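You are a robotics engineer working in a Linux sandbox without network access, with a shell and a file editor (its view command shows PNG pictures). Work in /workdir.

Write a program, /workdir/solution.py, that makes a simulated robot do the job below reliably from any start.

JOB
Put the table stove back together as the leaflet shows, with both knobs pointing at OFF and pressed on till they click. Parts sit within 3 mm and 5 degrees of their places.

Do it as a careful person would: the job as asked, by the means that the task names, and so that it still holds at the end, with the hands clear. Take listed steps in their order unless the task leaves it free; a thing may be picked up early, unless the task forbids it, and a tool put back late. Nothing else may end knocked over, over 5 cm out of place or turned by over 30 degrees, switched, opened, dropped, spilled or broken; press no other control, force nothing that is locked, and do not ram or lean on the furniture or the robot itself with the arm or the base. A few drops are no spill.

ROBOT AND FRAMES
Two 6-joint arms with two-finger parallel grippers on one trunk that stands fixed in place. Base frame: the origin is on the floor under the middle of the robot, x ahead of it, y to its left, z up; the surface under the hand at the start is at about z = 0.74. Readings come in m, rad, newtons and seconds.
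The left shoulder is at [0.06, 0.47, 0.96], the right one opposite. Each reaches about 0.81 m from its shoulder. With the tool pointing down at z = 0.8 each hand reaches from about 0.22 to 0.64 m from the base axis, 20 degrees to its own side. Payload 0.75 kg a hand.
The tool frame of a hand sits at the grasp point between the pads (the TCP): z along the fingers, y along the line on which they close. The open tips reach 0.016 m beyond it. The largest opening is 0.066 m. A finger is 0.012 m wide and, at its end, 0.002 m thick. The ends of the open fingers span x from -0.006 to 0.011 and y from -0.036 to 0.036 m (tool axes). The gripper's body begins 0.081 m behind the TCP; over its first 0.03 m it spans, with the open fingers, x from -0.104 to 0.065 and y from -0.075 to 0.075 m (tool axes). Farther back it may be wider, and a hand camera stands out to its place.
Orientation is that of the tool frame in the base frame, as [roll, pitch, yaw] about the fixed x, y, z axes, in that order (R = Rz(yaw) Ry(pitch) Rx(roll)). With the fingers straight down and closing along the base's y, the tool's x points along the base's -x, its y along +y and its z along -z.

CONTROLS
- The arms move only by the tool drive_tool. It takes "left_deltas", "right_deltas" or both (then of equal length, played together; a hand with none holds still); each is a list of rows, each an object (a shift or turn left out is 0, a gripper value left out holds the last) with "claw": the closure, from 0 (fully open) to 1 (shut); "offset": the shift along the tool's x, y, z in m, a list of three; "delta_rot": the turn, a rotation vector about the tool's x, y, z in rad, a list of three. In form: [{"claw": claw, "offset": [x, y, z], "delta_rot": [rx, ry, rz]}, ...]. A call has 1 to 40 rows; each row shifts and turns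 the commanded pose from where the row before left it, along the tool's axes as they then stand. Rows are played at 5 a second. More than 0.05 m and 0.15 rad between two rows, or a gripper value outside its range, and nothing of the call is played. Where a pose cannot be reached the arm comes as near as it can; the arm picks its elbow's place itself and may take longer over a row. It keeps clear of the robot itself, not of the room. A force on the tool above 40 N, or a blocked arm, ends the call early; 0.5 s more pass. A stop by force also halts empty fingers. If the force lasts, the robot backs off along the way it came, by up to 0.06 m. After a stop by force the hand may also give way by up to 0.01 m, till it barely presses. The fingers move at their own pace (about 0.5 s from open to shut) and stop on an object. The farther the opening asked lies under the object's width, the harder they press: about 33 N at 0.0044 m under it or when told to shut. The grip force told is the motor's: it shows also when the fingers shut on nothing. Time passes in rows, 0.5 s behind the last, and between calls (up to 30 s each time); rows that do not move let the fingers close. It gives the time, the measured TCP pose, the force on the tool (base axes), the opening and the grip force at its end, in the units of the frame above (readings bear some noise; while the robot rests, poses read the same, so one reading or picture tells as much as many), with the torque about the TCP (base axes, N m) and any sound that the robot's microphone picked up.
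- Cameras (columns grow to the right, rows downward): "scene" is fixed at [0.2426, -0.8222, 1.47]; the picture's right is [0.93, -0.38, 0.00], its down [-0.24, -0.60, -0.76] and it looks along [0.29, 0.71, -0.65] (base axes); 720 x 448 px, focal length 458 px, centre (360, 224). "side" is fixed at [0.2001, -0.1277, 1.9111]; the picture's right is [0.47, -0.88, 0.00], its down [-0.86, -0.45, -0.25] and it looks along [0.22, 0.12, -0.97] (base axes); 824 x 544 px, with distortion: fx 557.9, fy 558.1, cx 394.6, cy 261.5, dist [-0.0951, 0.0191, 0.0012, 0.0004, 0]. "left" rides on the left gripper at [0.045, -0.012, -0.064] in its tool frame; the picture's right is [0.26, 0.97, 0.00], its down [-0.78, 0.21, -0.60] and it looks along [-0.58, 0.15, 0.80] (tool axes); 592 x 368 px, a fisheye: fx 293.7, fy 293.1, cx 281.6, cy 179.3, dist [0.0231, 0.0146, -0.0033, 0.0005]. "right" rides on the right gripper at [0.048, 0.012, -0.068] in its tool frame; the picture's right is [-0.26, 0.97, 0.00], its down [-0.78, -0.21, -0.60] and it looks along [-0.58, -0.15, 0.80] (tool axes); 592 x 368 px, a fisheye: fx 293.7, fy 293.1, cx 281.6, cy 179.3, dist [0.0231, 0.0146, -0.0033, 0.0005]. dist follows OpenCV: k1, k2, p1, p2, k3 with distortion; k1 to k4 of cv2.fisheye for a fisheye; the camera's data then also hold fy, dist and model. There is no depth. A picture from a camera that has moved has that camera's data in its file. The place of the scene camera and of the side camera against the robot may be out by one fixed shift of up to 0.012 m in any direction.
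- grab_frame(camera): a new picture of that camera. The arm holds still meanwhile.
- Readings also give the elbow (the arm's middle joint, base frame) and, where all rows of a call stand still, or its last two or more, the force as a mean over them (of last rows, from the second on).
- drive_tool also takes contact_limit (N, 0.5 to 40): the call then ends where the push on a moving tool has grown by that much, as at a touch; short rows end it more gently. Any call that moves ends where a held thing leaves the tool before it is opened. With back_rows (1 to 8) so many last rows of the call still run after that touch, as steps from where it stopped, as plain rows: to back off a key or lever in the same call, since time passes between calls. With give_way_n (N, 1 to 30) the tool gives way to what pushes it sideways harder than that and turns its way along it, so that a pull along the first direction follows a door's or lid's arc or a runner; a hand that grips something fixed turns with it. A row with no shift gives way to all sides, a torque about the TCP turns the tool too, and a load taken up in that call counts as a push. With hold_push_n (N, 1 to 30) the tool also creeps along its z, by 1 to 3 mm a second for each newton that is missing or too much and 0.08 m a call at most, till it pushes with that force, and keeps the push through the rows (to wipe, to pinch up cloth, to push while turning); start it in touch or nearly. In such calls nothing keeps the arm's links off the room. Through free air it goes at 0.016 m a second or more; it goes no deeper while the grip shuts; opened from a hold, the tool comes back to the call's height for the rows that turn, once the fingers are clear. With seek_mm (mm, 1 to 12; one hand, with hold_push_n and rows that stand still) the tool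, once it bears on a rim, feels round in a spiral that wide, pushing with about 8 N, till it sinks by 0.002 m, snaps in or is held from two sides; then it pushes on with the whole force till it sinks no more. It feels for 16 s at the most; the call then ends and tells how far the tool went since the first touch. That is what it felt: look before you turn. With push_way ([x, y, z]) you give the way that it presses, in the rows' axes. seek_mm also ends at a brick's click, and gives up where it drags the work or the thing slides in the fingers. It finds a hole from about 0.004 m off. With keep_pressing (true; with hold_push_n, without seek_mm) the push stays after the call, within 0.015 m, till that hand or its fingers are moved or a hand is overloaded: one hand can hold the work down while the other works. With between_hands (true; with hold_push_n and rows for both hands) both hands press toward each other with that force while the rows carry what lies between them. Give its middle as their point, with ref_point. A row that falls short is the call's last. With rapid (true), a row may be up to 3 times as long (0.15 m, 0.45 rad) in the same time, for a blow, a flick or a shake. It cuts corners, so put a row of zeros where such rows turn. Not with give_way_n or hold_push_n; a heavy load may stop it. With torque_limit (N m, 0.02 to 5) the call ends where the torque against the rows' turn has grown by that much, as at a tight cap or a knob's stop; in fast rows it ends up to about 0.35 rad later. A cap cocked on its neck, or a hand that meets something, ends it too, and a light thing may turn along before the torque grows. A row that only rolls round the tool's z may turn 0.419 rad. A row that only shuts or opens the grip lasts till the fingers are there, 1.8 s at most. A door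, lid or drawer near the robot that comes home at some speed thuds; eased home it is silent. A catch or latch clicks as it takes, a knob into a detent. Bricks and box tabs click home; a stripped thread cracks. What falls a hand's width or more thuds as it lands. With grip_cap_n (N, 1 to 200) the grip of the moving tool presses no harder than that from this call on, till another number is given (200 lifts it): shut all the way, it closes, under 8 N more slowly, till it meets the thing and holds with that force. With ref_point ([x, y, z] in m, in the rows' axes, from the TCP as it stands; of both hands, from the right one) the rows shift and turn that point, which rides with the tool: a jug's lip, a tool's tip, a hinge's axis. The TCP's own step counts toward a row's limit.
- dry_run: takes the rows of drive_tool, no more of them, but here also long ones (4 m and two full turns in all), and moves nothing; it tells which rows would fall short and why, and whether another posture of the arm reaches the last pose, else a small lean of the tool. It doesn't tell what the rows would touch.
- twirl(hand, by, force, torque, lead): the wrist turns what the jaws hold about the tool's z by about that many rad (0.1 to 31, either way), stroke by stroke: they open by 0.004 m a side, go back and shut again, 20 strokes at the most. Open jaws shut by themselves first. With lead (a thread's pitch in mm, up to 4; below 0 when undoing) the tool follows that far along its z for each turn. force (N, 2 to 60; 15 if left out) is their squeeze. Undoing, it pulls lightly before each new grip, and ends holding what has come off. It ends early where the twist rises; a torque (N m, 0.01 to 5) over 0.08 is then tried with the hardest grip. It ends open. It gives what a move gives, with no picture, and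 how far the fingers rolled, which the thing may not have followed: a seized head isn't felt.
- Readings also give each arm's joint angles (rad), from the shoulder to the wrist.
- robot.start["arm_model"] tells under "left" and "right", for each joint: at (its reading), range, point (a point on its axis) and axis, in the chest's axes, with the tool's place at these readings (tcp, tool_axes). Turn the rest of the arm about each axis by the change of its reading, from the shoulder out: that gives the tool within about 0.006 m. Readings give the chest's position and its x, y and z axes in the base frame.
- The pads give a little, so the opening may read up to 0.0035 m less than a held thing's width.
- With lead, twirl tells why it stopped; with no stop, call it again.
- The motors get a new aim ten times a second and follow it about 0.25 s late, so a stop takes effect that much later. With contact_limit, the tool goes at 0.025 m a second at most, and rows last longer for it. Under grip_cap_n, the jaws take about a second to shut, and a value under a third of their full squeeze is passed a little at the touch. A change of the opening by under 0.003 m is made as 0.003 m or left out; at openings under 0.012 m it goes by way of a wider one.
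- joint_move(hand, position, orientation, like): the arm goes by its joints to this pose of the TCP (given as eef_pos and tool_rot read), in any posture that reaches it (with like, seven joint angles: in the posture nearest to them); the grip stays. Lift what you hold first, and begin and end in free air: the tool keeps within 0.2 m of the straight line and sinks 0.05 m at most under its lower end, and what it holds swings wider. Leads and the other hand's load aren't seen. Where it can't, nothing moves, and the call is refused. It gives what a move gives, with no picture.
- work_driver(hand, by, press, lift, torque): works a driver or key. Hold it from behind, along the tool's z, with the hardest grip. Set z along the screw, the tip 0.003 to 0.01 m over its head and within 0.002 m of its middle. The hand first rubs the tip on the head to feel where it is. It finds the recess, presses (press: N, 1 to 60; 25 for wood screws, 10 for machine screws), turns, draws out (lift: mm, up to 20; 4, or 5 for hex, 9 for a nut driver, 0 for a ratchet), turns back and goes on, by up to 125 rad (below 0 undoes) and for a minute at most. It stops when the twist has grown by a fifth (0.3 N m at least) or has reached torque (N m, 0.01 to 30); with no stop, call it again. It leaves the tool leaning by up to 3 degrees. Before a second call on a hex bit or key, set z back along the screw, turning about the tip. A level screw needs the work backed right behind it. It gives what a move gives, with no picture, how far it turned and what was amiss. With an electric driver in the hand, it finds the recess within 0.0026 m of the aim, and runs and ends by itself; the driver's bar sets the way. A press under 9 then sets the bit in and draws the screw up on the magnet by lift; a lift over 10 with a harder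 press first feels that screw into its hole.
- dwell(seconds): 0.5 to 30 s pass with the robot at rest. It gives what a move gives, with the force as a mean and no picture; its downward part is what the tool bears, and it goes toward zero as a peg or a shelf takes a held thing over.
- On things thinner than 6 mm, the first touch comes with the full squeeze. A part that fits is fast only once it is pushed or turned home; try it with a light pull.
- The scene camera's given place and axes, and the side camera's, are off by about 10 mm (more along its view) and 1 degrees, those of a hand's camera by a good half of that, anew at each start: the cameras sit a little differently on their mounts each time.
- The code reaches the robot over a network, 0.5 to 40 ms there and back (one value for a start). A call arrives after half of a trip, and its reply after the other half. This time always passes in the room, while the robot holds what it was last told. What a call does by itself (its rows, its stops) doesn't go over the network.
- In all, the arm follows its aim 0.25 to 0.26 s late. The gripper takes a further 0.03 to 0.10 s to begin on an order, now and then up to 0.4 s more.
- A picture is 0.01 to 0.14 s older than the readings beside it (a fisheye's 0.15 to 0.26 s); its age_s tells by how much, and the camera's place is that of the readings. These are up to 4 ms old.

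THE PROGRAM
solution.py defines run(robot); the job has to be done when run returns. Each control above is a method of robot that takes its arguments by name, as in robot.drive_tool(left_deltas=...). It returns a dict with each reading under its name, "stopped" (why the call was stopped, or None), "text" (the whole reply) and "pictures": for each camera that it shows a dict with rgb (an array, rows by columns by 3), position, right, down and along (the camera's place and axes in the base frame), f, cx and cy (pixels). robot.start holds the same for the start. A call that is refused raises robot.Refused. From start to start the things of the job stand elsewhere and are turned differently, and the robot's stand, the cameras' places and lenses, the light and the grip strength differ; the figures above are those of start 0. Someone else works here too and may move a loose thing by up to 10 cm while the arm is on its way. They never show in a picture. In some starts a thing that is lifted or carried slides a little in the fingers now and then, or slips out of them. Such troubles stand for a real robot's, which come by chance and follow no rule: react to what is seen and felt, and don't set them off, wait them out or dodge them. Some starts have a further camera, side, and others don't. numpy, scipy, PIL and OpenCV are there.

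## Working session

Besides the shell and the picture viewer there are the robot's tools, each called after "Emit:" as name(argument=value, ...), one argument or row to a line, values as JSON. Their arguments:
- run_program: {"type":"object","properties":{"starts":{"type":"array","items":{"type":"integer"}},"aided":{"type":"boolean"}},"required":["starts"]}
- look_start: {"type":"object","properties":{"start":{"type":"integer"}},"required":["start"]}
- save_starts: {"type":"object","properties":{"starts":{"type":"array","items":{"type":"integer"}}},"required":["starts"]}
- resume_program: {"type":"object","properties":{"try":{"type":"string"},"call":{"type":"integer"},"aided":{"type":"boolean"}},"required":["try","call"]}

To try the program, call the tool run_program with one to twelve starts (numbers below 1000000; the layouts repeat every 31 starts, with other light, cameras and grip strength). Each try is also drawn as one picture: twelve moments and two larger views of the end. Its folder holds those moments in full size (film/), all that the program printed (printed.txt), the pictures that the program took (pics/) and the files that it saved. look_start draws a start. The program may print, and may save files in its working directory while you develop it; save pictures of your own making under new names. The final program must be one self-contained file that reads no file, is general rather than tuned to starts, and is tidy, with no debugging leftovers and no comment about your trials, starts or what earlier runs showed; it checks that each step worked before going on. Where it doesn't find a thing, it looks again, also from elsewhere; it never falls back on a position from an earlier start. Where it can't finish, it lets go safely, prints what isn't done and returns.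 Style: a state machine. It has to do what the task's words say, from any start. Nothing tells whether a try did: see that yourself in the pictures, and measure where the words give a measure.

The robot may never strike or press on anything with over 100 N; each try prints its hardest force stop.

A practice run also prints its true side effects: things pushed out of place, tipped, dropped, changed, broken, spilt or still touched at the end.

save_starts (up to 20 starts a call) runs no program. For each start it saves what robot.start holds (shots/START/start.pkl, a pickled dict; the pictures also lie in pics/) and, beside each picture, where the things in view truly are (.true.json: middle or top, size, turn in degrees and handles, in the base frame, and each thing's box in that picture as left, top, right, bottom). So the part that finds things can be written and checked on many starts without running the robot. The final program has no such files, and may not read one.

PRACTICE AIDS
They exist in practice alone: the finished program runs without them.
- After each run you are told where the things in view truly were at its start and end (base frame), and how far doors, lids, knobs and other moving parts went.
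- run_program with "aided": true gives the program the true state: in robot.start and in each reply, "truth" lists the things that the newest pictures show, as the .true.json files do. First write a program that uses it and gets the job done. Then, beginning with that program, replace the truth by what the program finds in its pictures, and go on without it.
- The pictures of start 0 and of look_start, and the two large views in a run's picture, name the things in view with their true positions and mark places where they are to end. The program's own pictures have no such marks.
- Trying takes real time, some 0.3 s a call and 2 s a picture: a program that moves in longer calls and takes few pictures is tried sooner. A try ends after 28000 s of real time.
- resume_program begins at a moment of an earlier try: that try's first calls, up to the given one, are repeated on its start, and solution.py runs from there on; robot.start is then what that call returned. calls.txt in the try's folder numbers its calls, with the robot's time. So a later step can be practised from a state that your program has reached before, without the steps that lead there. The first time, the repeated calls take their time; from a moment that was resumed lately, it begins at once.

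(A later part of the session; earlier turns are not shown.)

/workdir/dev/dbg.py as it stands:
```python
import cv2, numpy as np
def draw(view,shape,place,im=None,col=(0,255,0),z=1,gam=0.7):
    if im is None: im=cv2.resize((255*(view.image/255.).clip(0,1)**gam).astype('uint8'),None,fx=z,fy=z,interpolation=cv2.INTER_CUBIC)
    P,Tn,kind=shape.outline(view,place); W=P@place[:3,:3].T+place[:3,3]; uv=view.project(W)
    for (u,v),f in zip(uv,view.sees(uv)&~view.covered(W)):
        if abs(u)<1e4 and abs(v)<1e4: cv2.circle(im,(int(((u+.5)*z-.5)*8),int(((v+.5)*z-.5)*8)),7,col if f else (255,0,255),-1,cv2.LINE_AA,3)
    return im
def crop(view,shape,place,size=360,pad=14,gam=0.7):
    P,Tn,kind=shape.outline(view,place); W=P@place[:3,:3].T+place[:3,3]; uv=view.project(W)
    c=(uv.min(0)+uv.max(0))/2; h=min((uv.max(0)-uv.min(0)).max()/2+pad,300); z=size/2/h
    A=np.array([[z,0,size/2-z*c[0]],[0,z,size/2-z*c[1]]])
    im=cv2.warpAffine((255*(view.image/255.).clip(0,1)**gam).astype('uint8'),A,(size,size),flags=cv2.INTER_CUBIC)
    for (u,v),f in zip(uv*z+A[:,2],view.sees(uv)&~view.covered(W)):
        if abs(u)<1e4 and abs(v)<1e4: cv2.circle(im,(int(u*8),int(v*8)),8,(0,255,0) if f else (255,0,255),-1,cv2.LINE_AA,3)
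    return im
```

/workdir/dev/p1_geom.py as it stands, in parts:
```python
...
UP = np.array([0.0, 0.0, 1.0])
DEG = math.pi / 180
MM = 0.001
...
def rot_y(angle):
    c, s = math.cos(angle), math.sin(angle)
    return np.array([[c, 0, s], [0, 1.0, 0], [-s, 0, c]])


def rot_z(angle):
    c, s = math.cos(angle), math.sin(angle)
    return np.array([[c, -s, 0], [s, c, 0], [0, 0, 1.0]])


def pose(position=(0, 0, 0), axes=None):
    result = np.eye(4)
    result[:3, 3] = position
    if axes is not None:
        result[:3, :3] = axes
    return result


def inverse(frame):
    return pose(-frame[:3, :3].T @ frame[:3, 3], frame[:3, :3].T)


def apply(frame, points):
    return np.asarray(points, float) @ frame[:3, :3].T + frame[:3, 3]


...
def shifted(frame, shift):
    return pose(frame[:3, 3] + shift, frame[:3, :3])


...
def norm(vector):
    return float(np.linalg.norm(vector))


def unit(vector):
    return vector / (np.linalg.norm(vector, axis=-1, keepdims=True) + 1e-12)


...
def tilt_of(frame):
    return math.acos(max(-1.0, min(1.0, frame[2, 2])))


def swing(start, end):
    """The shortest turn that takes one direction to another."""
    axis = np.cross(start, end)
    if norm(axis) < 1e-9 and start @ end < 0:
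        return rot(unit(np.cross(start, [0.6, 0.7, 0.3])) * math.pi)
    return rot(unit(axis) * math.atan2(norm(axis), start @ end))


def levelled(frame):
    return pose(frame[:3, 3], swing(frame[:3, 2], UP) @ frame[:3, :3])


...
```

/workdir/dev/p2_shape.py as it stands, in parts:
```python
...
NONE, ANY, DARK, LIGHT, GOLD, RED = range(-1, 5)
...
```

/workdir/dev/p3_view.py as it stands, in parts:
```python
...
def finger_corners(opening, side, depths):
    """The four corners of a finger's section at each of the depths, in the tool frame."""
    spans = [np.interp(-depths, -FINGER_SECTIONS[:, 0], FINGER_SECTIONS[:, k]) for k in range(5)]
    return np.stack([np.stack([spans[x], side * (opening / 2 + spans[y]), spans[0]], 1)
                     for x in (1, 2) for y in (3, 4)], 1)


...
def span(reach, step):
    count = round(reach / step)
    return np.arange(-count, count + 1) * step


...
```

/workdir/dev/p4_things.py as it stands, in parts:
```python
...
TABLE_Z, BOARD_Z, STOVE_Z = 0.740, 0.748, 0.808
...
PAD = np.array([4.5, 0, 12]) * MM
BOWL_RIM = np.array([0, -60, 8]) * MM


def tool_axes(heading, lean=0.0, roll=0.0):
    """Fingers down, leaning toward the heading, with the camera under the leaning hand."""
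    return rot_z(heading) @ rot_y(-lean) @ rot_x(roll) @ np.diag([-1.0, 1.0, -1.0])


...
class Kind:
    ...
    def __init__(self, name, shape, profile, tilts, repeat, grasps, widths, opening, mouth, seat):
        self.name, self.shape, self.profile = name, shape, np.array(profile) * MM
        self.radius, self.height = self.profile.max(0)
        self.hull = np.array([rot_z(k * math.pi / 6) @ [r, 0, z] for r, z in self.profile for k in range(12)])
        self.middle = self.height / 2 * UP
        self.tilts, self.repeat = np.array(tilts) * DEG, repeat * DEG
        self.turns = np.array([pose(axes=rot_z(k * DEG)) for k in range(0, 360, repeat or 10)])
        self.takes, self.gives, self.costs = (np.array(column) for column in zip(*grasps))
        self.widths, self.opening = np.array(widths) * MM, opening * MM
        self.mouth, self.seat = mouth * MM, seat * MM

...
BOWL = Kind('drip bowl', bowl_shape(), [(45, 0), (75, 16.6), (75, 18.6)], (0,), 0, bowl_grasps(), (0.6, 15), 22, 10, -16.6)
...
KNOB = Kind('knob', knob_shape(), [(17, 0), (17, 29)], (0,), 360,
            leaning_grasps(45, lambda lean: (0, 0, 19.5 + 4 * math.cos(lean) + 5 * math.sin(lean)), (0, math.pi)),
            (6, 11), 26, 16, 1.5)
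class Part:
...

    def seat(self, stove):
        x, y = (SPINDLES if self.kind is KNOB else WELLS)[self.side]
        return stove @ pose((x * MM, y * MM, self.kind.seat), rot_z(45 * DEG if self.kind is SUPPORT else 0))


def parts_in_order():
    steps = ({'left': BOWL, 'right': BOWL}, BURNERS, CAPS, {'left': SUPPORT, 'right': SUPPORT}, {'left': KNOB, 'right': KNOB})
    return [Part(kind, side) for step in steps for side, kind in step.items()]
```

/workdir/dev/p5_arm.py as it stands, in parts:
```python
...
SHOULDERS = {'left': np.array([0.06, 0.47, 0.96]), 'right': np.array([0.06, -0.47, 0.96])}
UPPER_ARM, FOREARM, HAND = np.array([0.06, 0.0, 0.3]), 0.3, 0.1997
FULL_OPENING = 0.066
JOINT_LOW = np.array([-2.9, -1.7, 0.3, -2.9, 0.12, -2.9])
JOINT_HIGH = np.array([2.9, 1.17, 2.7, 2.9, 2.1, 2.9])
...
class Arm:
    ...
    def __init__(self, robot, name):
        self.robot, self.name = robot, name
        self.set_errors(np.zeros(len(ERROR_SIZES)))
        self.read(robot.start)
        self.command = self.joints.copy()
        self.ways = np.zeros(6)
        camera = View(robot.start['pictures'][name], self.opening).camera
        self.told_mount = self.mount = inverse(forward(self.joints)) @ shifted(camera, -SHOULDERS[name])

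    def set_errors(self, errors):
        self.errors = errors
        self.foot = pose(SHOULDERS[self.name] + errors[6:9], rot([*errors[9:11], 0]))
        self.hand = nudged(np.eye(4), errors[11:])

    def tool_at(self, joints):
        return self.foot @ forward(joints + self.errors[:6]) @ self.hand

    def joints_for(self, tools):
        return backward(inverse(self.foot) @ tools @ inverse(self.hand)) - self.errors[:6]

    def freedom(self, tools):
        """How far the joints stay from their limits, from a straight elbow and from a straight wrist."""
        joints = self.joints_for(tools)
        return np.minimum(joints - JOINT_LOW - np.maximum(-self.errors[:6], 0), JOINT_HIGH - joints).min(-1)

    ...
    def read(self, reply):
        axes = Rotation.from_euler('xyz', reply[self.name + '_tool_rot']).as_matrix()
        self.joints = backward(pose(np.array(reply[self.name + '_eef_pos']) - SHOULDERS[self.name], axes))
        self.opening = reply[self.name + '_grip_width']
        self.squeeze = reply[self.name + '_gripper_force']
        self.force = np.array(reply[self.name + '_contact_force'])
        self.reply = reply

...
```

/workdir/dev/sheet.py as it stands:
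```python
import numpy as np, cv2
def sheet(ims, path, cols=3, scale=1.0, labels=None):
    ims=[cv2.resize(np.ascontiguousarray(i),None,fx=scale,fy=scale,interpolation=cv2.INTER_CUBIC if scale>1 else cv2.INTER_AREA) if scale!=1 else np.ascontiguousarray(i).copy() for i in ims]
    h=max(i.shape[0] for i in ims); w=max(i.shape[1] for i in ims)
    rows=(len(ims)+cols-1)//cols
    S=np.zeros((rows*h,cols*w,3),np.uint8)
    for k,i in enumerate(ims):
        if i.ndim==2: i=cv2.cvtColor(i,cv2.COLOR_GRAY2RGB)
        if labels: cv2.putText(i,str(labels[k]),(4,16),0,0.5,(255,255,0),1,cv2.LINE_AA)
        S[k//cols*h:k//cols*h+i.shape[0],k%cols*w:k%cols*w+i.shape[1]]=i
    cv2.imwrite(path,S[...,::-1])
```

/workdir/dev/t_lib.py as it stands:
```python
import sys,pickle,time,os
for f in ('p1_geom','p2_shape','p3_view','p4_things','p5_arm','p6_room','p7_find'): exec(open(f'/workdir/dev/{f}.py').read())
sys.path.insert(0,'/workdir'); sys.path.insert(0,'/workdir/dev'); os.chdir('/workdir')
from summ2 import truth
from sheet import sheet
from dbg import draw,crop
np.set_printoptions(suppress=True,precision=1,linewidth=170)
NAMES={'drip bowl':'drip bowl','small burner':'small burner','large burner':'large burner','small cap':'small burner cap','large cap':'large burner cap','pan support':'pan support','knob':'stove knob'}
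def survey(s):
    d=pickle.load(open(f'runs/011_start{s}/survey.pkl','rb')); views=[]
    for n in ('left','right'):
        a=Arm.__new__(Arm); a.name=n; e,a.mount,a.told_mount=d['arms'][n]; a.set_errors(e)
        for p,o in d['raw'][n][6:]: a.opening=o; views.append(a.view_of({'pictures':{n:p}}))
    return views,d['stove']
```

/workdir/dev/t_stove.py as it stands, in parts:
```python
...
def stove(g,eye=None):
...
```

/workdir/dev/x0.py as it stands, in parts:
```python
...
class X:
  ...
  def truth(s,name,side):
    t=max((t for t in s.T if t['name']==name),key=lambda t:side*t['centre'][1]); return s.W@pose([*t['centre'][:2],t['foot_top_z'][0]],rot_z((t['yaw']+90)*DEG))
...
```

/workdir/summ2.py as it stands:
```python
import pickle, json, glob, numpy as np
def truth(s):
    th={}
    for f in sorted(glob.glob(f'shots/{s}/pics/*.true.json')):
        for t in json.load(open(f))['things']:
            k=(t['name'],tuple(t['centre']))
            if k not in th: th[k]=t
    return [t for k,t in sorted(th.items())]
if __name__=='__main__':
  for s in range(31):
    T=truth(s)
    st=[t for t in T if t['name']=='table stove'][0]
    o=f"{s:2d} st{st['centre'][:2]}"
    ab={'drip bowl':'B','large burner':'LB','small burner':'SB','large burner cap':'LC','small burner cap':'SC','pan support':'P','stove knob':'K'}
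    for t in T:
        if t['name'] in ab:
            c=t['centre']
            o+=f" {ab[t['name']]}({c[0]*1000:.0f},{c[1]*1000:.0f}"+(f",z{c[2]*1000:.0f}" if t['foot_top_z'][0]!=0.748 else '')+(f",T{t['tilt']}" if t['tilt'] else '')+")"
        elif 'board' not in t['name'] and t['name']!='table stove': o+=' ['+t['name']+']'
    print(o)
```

View /tmp/a.png

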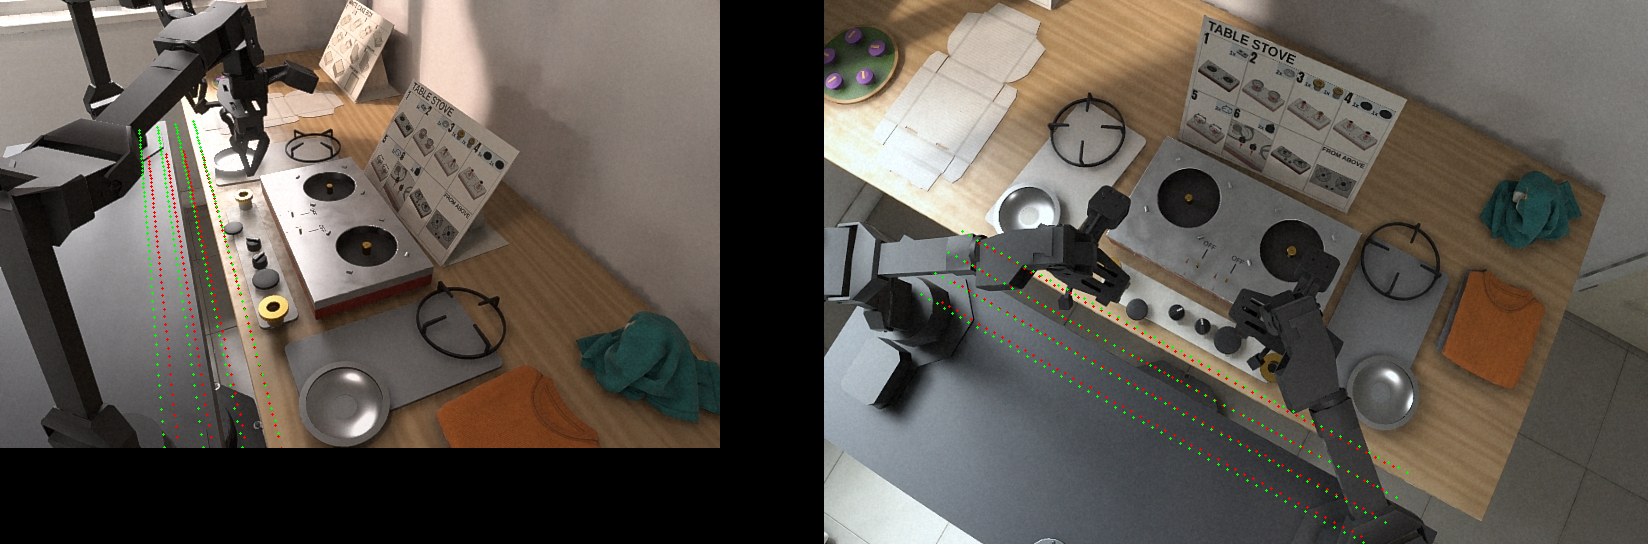

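```bash
cd /workdir/dev; cat > p6_room.py <<'E'


# ---------------------------------------------------------------------------
# The room: what stands where, and ways for the hands that keep clear of it
# ---------------------------------------------------------------------------

BODY_POINTS = np.array([(x, y, z) for z in (-81, -111) for x in np.linspace(-104, 65, 8) for y in np.linspace(-75, 75, 7)
                        if z == -81 or abs(y) == 75 or x in (-104, 65)]
                       + [(x, y, z) for x, z in ((38, -72), (58, -57)) for y in (-25, 0, 25)]
                       + [(45 * math.cos(k), 45 * math.sin(k), z) for z in (-155, -200) for k in range(6)]) * MM
GAZE_START, GAZE = np.array([0.0475, 0, -0.0675]), unit(np.array([-0.5, 0, 0.87]))
BACK = pose([0, 0, -0.022])
STANDS = [(-0.1, 0.19), (-0.1, 0.125), (-0.1, -0.125), (-0.1, -0.19)]


def finger_points(opening):
    depths = np.array([16, 10, 3, -5, -14, -24, -36, -50, -64]) * MM
    return np.concatenate([finger_corners(opening, side, depths).reshape(-1, 3) for side in (1, -1)])


def hand_points(opening):
    return np.vstack([BODY_POINTS, finger_points(opening)])


def carried(tools, points):
    """The points as each of the tool poses carries them."""
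    return points @ tools[..., :3, :3].swapaxes(-1, -2) + tools[..., None, :3, 3]


def distance_to(frame, points, low, high, radius=None):
    """How far the points are from a box, or from a cylinder between two heights; below 0 inside it."""
    local = apply(inverse(frame), points)
    if radius is None:
        beyond = np.maximum(np.array(low) - local, local - np.array(high))
    else:
        beyond = np.stack([np.hypot(local[..., 0], local[..., 1]) - radius,
                           np.maximum(low - local[..., 2], local[..., 2] - high)], -1)
    return np.linalg.norm(np.maximum(beyond, 0), axis=-1) + np.minimum(beyond.max(-1), 0)


def shortage(value, wanted, least):
    """A cost: 0 from the wanted value on, 1 at the least that will do, and very high below that."""
    share = np.maximum(wanted - value, 0) / (wanted - least)
    return share ** 2 + 100 * np.maximum(share - 1, 0)


class Plan:
    """The arm for a part, its tool in the part's frame, and that frame where it is taken and where it goes."""

    def __init__(self, cost, arm, take, give, start, goal, final):
        self.cost, self.arm, self.take, self.give = cost, arm, take, give
        self.start, self.goal, self.final = start, goal, final


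class Room:
    def __init__(self):
        self.stove = pose([0.58, 0, STOVE_Z])
        self.parts = parts_in_order()

    def gaps(self, points, ignored=None):
        """How far sets of points stay from the stove, its leaflet, the robot's deck and the parts."""
        gaps = [distance_to(self.stove, points, (-0.131, -0.236, -0.1), (0.131, 0.236, 0)),
                distance_to(self.stove, points, (0.16, -0.23, -0.1), (0.5, 0.23, 0.2)),
                distance_to(pose(), points, (-1, -1, 0), (0.18, 1, 0.835))]
        gaps += [distance_to(part.place, points, 0, part.kind.height, part.kind.radius)
                 for part in self.parts if part.place is not None and part is not ignored]
        return np.min([gap.min(-1) for gap in gaps], 0)

    def clearance(self, points, ignored=None):
        """The same with the boards, and with what may lie on the table beyond them."""
        beyond = abs(apply(inverse(self.stove), points)[..., 1]) - 0.52
        floor = BOARD_Z + np.clip(beyond, 0, 0.045)
        return np.minimum(self.gaps(points, ignored), (points[..., 2] - floor).min(-1))

    def gaze(self, arm, aim, heading, lean, distance):
        """A safe pose near the wished one from which the hand's camera looks at the aim."""
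        wishes = np.array(list(itertools.product(span(60 * DEG, 15 * DEG), np.arange(-10, 61, 5) * DEG, (0, 0.03, 0.07))))
        tools = np.array([pose(aim, tool_axes(heading + h, l)) @ pose(-GAZE_START - (distance + d) * GAZE) for h, l, d in wishes])
        costs = (abs(wishes - [0, lean, 0]) @ [1, 2, 5] + 3 * shortage(arm.freedom(tools), 0.25, 0.03)
                 + 3 * shortage(self.clearance(carried(tools, hand_points(FULL_OPENING))), 0.045, 0.025))
        return tools[costs.argmin()] if costs.min() < 8 else None

    def route(self, arm, target, load):
        """The joint angles to pass on the lowest way to the target that keeps hand and load clear."""
        points = np.vstack([hand_points(arm.opening), load])
        ends = np.array([arm.tool, target])
        wanted = min(0.02, self.clearance(carried(ends, points)).min() - 0.003)
        best, most = None, -math.inf
        for height, middle in itertools.product((0, 0.86, 0.89, 0.92, 0.96, 1.0, 1.05), ([], [arm.home])):
            raised = [shifted(end, max(height - end[2, 3], 0) * UP) for end in ends]
            stops = np.clip(arm.joints_for(np.array([raised[0], *middle, raised[1], target])), JOINT_LOW, JOINT_HIGH)
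            tools = [arm.tool_at(a + share * (b - a)) for a, b in zip([arm.joints, *stops], stops)
                     for share in np.linspace(0, 1, 2 + int(abs(b - a).max() / 0.04))]
            room = self.clearance(carried(np.array(tools), points)).min() - (0.01 if middle and height < 1.05 else 0)
            if room > most:
                best, most = stops, room
            if room >= wanted:
                break
        return best if most > min(wanted, 0.002) else None

    def hand_cost(self, arm, tools, part):
        """How awkward the tool poses are for the arm, and how near its body comes to things."""
        joints = arm.joints_for(tools)
        return (shortage(arm.freedom(tools), 0.4, 0.0) + shortage(arm.freedom(tools @ BACK), 0.3, 0.0)
                + 0.1 * abs(joints[..., 3]) + 0.04 * abs(joints[..., 5])
                + shortage(self.clearance(carried(tools, BODY_POINTS), part), 0.03, 0.002))

    def take_cost(self, arm, part, starts):
        """The cost of each grasp on the part, for each of the frames by which it may be taken."""
        kind = part.kind
        tools = starts @ kind.takes[:, None]
        fingers = carried(tools, finger_points(kind.opening))
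        floor = apply(part.place, kind.hull)[:, 2].min()
        return (self.hand_cost(arm, tools, part) + shortage(self.gaps(fingers, part), 0.012, -0.002)
                + shortage(fingers[..., 2].min(-1) - floor, 0.002, -0.001) + 2 * starts[:, 2, 1] ** 2)

    def goals(self, part):
        """The frames in which the part may be set down, with their costs: its seat, or a free spot on the stove."""
        goals = [(part.seat(self.stove) @ part.kind.turns, 0, True)]
        if tilt_of(part.start()) > 35 * DEG:
            for x, y in STANDS:
                stand = self.stove @ pose([x, y, 0])
                if self.gaps(apply(stand, part.kind.hull) + 0.03 * UP, part) > 0.02 and (y > 0) == (part.side == 'left'):
                    goals.append((stand @ ALL_TURNS, 0.5 + 3 * (0.19 - abs(y)), False))
        return goals

    def plan(self, arms, part, near=None):
        """The best way to take the part and set it down; with near, rather one whose tool lies near that pose."""
        kind, plans = part.kind, []
        starts = part.start() @ kind.turns
        for arm in arms:
            takes = self.take_cost(arm, part, starts) + (0 if arm.name == part.side else 0.3)
            if near is not None:
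                takes += 0.3 * np.linalg.norm((starts @ kind.takes[:, None] - near)[..., :3, :3], axis=(2, 3))
            for goals, extra, final in self.goals(part) if takes.min() < 5 else ():
                gives = self.hand_cost(arm, goals @ kind.gives[:, None], part)
                costs = kind.costs * (1 if final else 0.3) + takes.min(1) + gives.min(1) + extra
                k = costs.argmin()
                plans.append(Plan(costs[k], arm, kind.takes[k], kind.gives[k], starts[takes[k].argmin()],
                                  goals[gives[k].argmin()], final))
        return min((plan for plan in plans if plan.cost < 8), key=lambda plan: plan.cost, default=None)
E
python - <<'E'
s=open('p4_things.py').read()
s=s.replace("BOWL_RIM = np.array([0, -60, 8]) * MM\n","ALL_TURNS = np.array([pose(axes=rot_z(k * DEG)) for k in range(0, 360, 10)])\n")
s=s.replace("self.turns = np.array([pose(axes=rot_z(k * DEG)) for k in range(0, 360, repeat or 10)])","self.turns = ALL_TURNS[::repeat // 10 or 1]")
s=s.replace("""    def seat(self, stove):""","""    def start(self):
        \"\"\"The part's frame for a grasp: level if it is nearly so, and, if it is round, with a level y axis.\"\"\"
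        axes = self.place[:3, :3]
        if self.kind.radius < 0.04 and tilt_of(self.place) < 7 * DEG:
            axes = levelled(self.place)[:3, :3]
        if not self.kind.repeat:
            tilted = tilt_of(pose(axes=axes)) > 7 * DEG
            axes = swing(UP, axes[:, 2]) @ rot_z(math.atan2(axes[1, 2], axes[0, 2]) if tilted else 0)
        top = self.kind.height * UP
        return pose(apply(self.place, top) - axes @ top, axes)

    def seat(self, stove):""")
open('p4_things.py','w').write(s)
s=open('p5_arm.py').read()
s=s.replace("""        self.ways = np.zeros(6)
        camera""","""        self.ways = np.zeros(6)
        self.home = pose([0.3, SHOULDERS[name][1], 1.03], tool_axes(0))
        camera""")
open('p5_arm.py','w').write(s)
E
cat >> t_lib.py <<'E'
class FakeArm(Arm):
    def __init__(s,n,e=None):
        s.name=n; s.set_errors(np.zeros(17) if e is None else e); s.home=pose([0.3,SHOULDERS[n][1],1.03],tool_axes(0)); s.joints=s.joints_for(s.home); s.opening=.066
def true_place(t,kind,way=None):
    yaw=(t['yaw']+90)*DEG; ax=rot_z(yaw)
    if t['tilt']: ax=rot_z(yaw if way is None else way)@rot_y(t['tilt']*DEG)@(rot_z(yaw-way) if way is not None else np.eye(3))
    return pose(np.array(t['centre'])-ax@kind.middle,ax)
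def true_room(s,way=None):
    T=truth(s); r=Room(); st=[t for t in T if t['name']=='table stove'][0]; r.stove=pose([*st['centre'][:2],STOVE_Z],rot_z((st['yaw']+90)*DEG))
    for p in r.parts:
        t=max((t for t in T if t['name']==NAMES[p.kind.name]),key=lambda t:t['centre'][1]*(1 if p.side=='left' else -1)); p.place=true_place(t,p.kind,way)
    return r
def lean_of(T): return math.acos(-T[2,2])/DEG
E
cat > t_plan.py <<'E'
exec(open('/workdir/dev/t_lib.py').read())
arms=[FakeArm('left'),FakeArm('right')]
for s in range(31):
    r=true_room(s); o=f'{s:2d}'; t0=time.time()
    for p in r.parts:
        pl=r.plan(arms,p)
        if pl and not pl.final:
            o+=f' [{pl.cost:.1f} {lean_of(pl.start@pl.take):.0f}>{lean_of(pl.goal@pl.give):.0f}]'; p.place=pl.goal; pl=r.plan(arms,p)
        o+=f' {pl.arm.name[0]}{pl.cost:.1f}/{lean_of(pl.goal@pl.give):.0f}' if pl else ' NONE'
        p.place=p.seat(r.stove)
    print(o,f'{time.time()-t0:.1f}s')
E
python t_plan.py
```

```text
 0 l0.2/35 r0.1/35 l0.2/10 r0.2/10 l0.2/10 r0.2/10 l0.0/0 r0.1/5 l0.1/5 r0.1/5 1.8s
 1 l0.1/35 r0.2/35 l0.4/25 [2.2 37>60] r0.3/25 l0.4/20 r0.3/20 l0.1/10 r0.1/10 l0.3/15 r0.3/15 2.2s
 2 l0.2/35 r0.2/35 [1.0 29>50] l1.0/40 r0.5/30 l0.8/40 r0.6/25 l1.5/35 r0.2/15 l1.5/35 r0.2/15 2.3s
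 3 l0.2/35 r0.2/35 l0.4/25 r0.4/20 l0.3/25 r0.4/20 l0.1/10 r0.1/10 l0.3/15 r0.3/15 1.7s
 4 l0.1/35 r0.2/35 l0.7/35 r0.1/10 l0.7/30 r0.3/15 l0.3/20 r0.1/0 r0.5/10 r0.1/0 1.6s
 5 l0.2/35 r0.2/35 l0.4/20 [1.0 14>55] r0.3/25 l0.4/20 r0.4/20 l0.1/10 r0.1/10 l0.3/15 r0.3/15 2.3s
 6 l0.1/35 r0.2/35 [1.6 27>60] l0.1/10 r0.2/15 l0.2/10 r0.3/15 l0.1/5 r0.1/0 l0.1/0 r0.2/10 2.2s
 7 l0.1/35 r0.2/35 l0.4/20 r0.4/20 l0.4/20 r0.4/20 l0.2/10 r0.1/10 l0.3/15 r0.3/15 1.7s
 8 l0.2/35 r0.2/35 l0.4/20 r0.8/35 l0.4/20 r0.4/20 l0.1/10 r0.1/10 l0.3/15 r0.3/15 1.8s
 9 l0.1/35 r0.2/35 l0.4/20 r0.4/25 l0.4/20 r0.4/20 l0.2/10 r0.1/10 l0.3/15 r0.3/15 1.5s
10 l0.8/40 r0.2/35 NONE r0.7/35 NONE r0.7/35 l3.6/40 r0.6/25 r1.4/30 r0.3/15 1.6s
11 l0.2/35 r0.2/35 [1.1 9>70] l0.3/25 r0.4/20 l0.4/20 r0.3/20 l0.1/10 r0.1/10 l0.3/15 r0.3/15 2.2s
12 l0.2/35 r0.2/35 l0.4/20 r0.4/20 l0.4/20 r0.4/20 l0.4/20 r0.1/10 l0.3/15 r0.3/15 1.8s
13 l0.2/35 r0.2/35 l0.4/20 r0.4/20 l0.4/20 r0.4/20 l0.1/10 r0.1/10 l0.3/15 r0.3/15 1.8s
14 l0.1/35 r0.2/35 l0.4/25 r0.4/25 l0.4/20 r0.4/20 l0.4/20 r0.1/10 l0.3/15 r0.3/15 1.9s
15 l0.2/35 r0.2/35 [1.1 18>65] l0.4/25 r1.0/40 l0.6/20 r1.2/40 l0.2/15 r0.5/25 l0.2/15 r1.6/35 2.1s
16 l0.1/35 r0.2/35 l0.1/5 r0.4/20 l0.1/5 r0.3/20 l0.0/0 r0.1/10 l0.0/0 l0.5/5 1.6s
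17 l0.2/35 r0.2/35 l0.9/25 r0.2/15 l0.5/30 r0.2/15 l0.2/15 r0.1/0 l0.6/25 r0.1/5 1.6s
18 l0.2/35 r0.2/35 l1.0/40 r0.5/25 l1.1/40 r0.5/25 l0.5/30 r0.2/15 l1.6/35 r0.3/15 1.6s
19 l0.2/35 r0.2/35 l0.4/20 r0.4/25 l0.4/20 r0.4/20 l0.1/10 r0.1/10 l0.3/15 r0.3/15 1.6s
20 l0.2/35 r0.2/35 l0.9/40 r0.2/10 l0.9/35 r0.1/10 l0.4/25 r0.0/0 r0.5/5 r0.1/0 1.6s
21 l0.2/35 r0.2/35 l0.4/25 r0.4/20 l0.4/20 r0.3/20 l0.3/15 r0.1/10 l0.3/15 r0.3/15 1.7s
22 l0.2/35 r0.1/35 l0.0/0 r0.6/40 l0.0/0 r0.5/25 l0.0/0 r0.2/15 l0.0/0 l0.4/0 2.0s
23 l0.1/35 r0.2/35 l0.3/15 r0.7/35 l0.2/15 r0.6/25 l0.2/10 r0.2/15 l0.1/5 r0.7/30 1.7s
24 l0.2/35 r0.2/35 l0.3/20 r0.1/5 l0.4/20 r0.1/10 l0.1/5 r0.0/0 l0.4/15 r0.1/0 1.6s
25 l0.2/35 r0.2/35 l0.4/20 r0.4/25 l0.4/20 r0.4/20 l0.1/10 r0.1/10 l0.3/15 r0.3/15 1.7s
26 l0.1/35 r0.2/35 [1.0 17>55] l0.1/15 r0.2/10 l0.2/10 r0.2/10 l0.1/5 r0.0/0 l0.1/5 r0.1/5 2.0s
27 l0.2/35 r0.2/35 l0.4/20 r0.4/20 l0.4/20 r0.4/20 l0.1/10 r0.1/10 l0.3/15 r0.3/15 1.6s
28 l0.2/35 r0.2/35 l0.1/5 r0.3/20 l0.1/10 r0.3/20 l0.0/0 r0.1/5 l0.0/0 r0.4/15 1.7s
29 l0.1/35 r0.2/35 [1.6 20>75] l0.3/25 r0.4/20 l0.4/20 r0.4/20 l0.2/15 r0.1/10 l0.3/15 r0.3/15 2.0s
30 l0.2/35 r0.2/35 l0.4/20 r0.4/20 l0.4/20 r0.4/20 l0.1/10 r0.1/10 l0.3/15 r0.3/15 1.6s
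```

```bash
cd /workdir/dev; cat > t1.py <<'E'
exec(open('/workdir/dev/t_lib.py').read())
np.set_printoptions(precision=2)
arms=[FakeArm('left'),FakeArm('right')]; r=true_room(10)
for p in r.parts:
    if p.side=='left' and p.kind is not BOWL and p.kind is not KNOB:
        G=p.seat(r.stove)@p.kind.turns@p.kind.gives[:,None]; a=arms[0]
        W=apply(inverse(a.foot),carried(G,np.array([[0,0,-HAND]]))[...,0,:]); d=np.linalg.norm(W,axis=-1)
        tk=r.take_cost(a,p,p.start()@p.kind.turns).min(1)
        for k in range(7,min(len(G),14)):
            j=d[k].argmin(); print(p,k*5,f'wrist {d[k,j]:.4f} free {a.freedom(G[k,j]):.2f} clear {r.clearance(carried(G[k,j],BODY_POINTS),p)*1e3:.1f} take {tk[k]:.1f}',a.joints_for(G[k,j]))
    p.place=p.seat(r.stove)
print(norm(UPPER_ARM)+FOREARM)
s=pickle.load(open('shots/10/start.pkl','rb')); print([j['range'] for j in s['arm_model']['left']['joints']] if 'joints' in s['arm_model']['left'] else s['arm_model']['left'])
E
python t1.py
```

```text
left small burner 35 wrist 0.6524 free -0.15 clear 33.4 take 0.2 [-0.61  1.32  0.2  -0.06  1.01  0.11]
left small burner 40 wrist 0.6371 free -0.17 clear 27.0 take 0.2 [-0.61  1.34  0.2  -0.08  0.91  0.12]
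left small burner 45 wrist 0.6230 free -0.19 clear 19.5 take 0.2 [-0.6   1.36  0.2  -0.09  0.8   0.13]
left small burner 50 wrist 0.6102 free -0.21 clear 11.9 take 0.2 [-0.6   1.38  0.2  -0.12  0.7   0.15]
left small burner 55 wrist 0.5990 free -0.08 clear 4.3 take 0.3 [-0.6   1.25  0.5  -0.19  0.44  0.23]
left small burner 60 wrist 0.5895 free -0.03 clear -3.3 take 0.5 [-0.6   1.2   0.66 -0.36  0.25  0.4 ]
left small burner 65 wrist 0.5818 free -0.01 clear -10.8 take 0.9 [-0.6   1.18  0.76 -0.95  0.11  0.99]
left small cap 35 wrist 0.6531 free -0.13 clear 45.3 take 0.1 [-0.61  1.3   0.2  -0.06  1.03  0.11]
left small cap 40 wrist 0.6376 free -0.15 clear 38.7 take 0.2 [-0.61  1.32  0.2  -0.07  0.93  0.12]
left small cap 45 wrist 0.6233 free -0.17 clear 31.8 take 0.3 [-0.6   1.34  0.2  -0.09  0.82  0.13]
left small cap 50 wrist 0.6103 free -0.19 clear 24.3 take 0.5 [-0.6   1.36  0.2  -0.11  0.72  0.15]
left small cap 55 wrist 0.5988 free -0.06 clear 16.6 take 0.8 [-0.6   1.23  0.51 -0.19  0.45  0.22]
left pan support 35 wrist 0.6087 free -0.11 clear 58.8 take 0.9 [-0.58  1.28  0.2  -0.14  1.07  0.24]
left pan support 40 wrist 0.5932 free 0.08 clear 51.5 take 2.3 [-0.57  1.09  0.61 -0.2   0.76  0.31]
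left pan support 45 wrist 0.5789 free 0.15 clear 44.0 take 24.0 [-0.57  1.02  0.8  -0.29  0.57  0.4 ]
left pan support 50 wrist 0.5658 free 0.20 clear 36.4 take 58.7 [-0.56  0.97  0.93 -0.44  0.41  0.55]
0.6059411708155671
{'at': [1.08228, 0.47298, 0.0, 0.92433, -0.00017, 1.76889, 1.076], 'range': [[-3.05433, 3.05433], [-1.81514, 1.22173], [0.0, 0.0], [0.03491, 3.10669], [-3.05433, 3.05433], [-1.8326, 2.19911], [-3.05433, 3.05433]], 'point': [[0.06, 0.47, -0.0481], [0.06, 0.47, 0.0], [0.06, 0.47, 0.0], [0.149, 0.3025, 0.2399], [0.2415, 0.1285, 0.2744], [0.2877, 0.0415, 0.2917], [0.2865, 0.0438, 0.1869]], 'axis': [[0.0, 0.0, -1.0], [0.8831, 0.4693, 0.0], [0.0, 0.0, 0.0], [0.8831, 0.4693, 0.0], [-0.4622, 0.8698, -0.1725], [0.883, 0.4693, 0.0002], [0.0114, -0.022, 0.9997]], 'slides': [False, False, False, False, False, False, False], 'tcp': [0.2855, 0.0459, 0.092], 'tool_axes': [[-0.9999, 0.0053, 0.0108], [0.0056, 0.9997, 0.0219], [-0.0106, 0.022, -0.9997]]}
```

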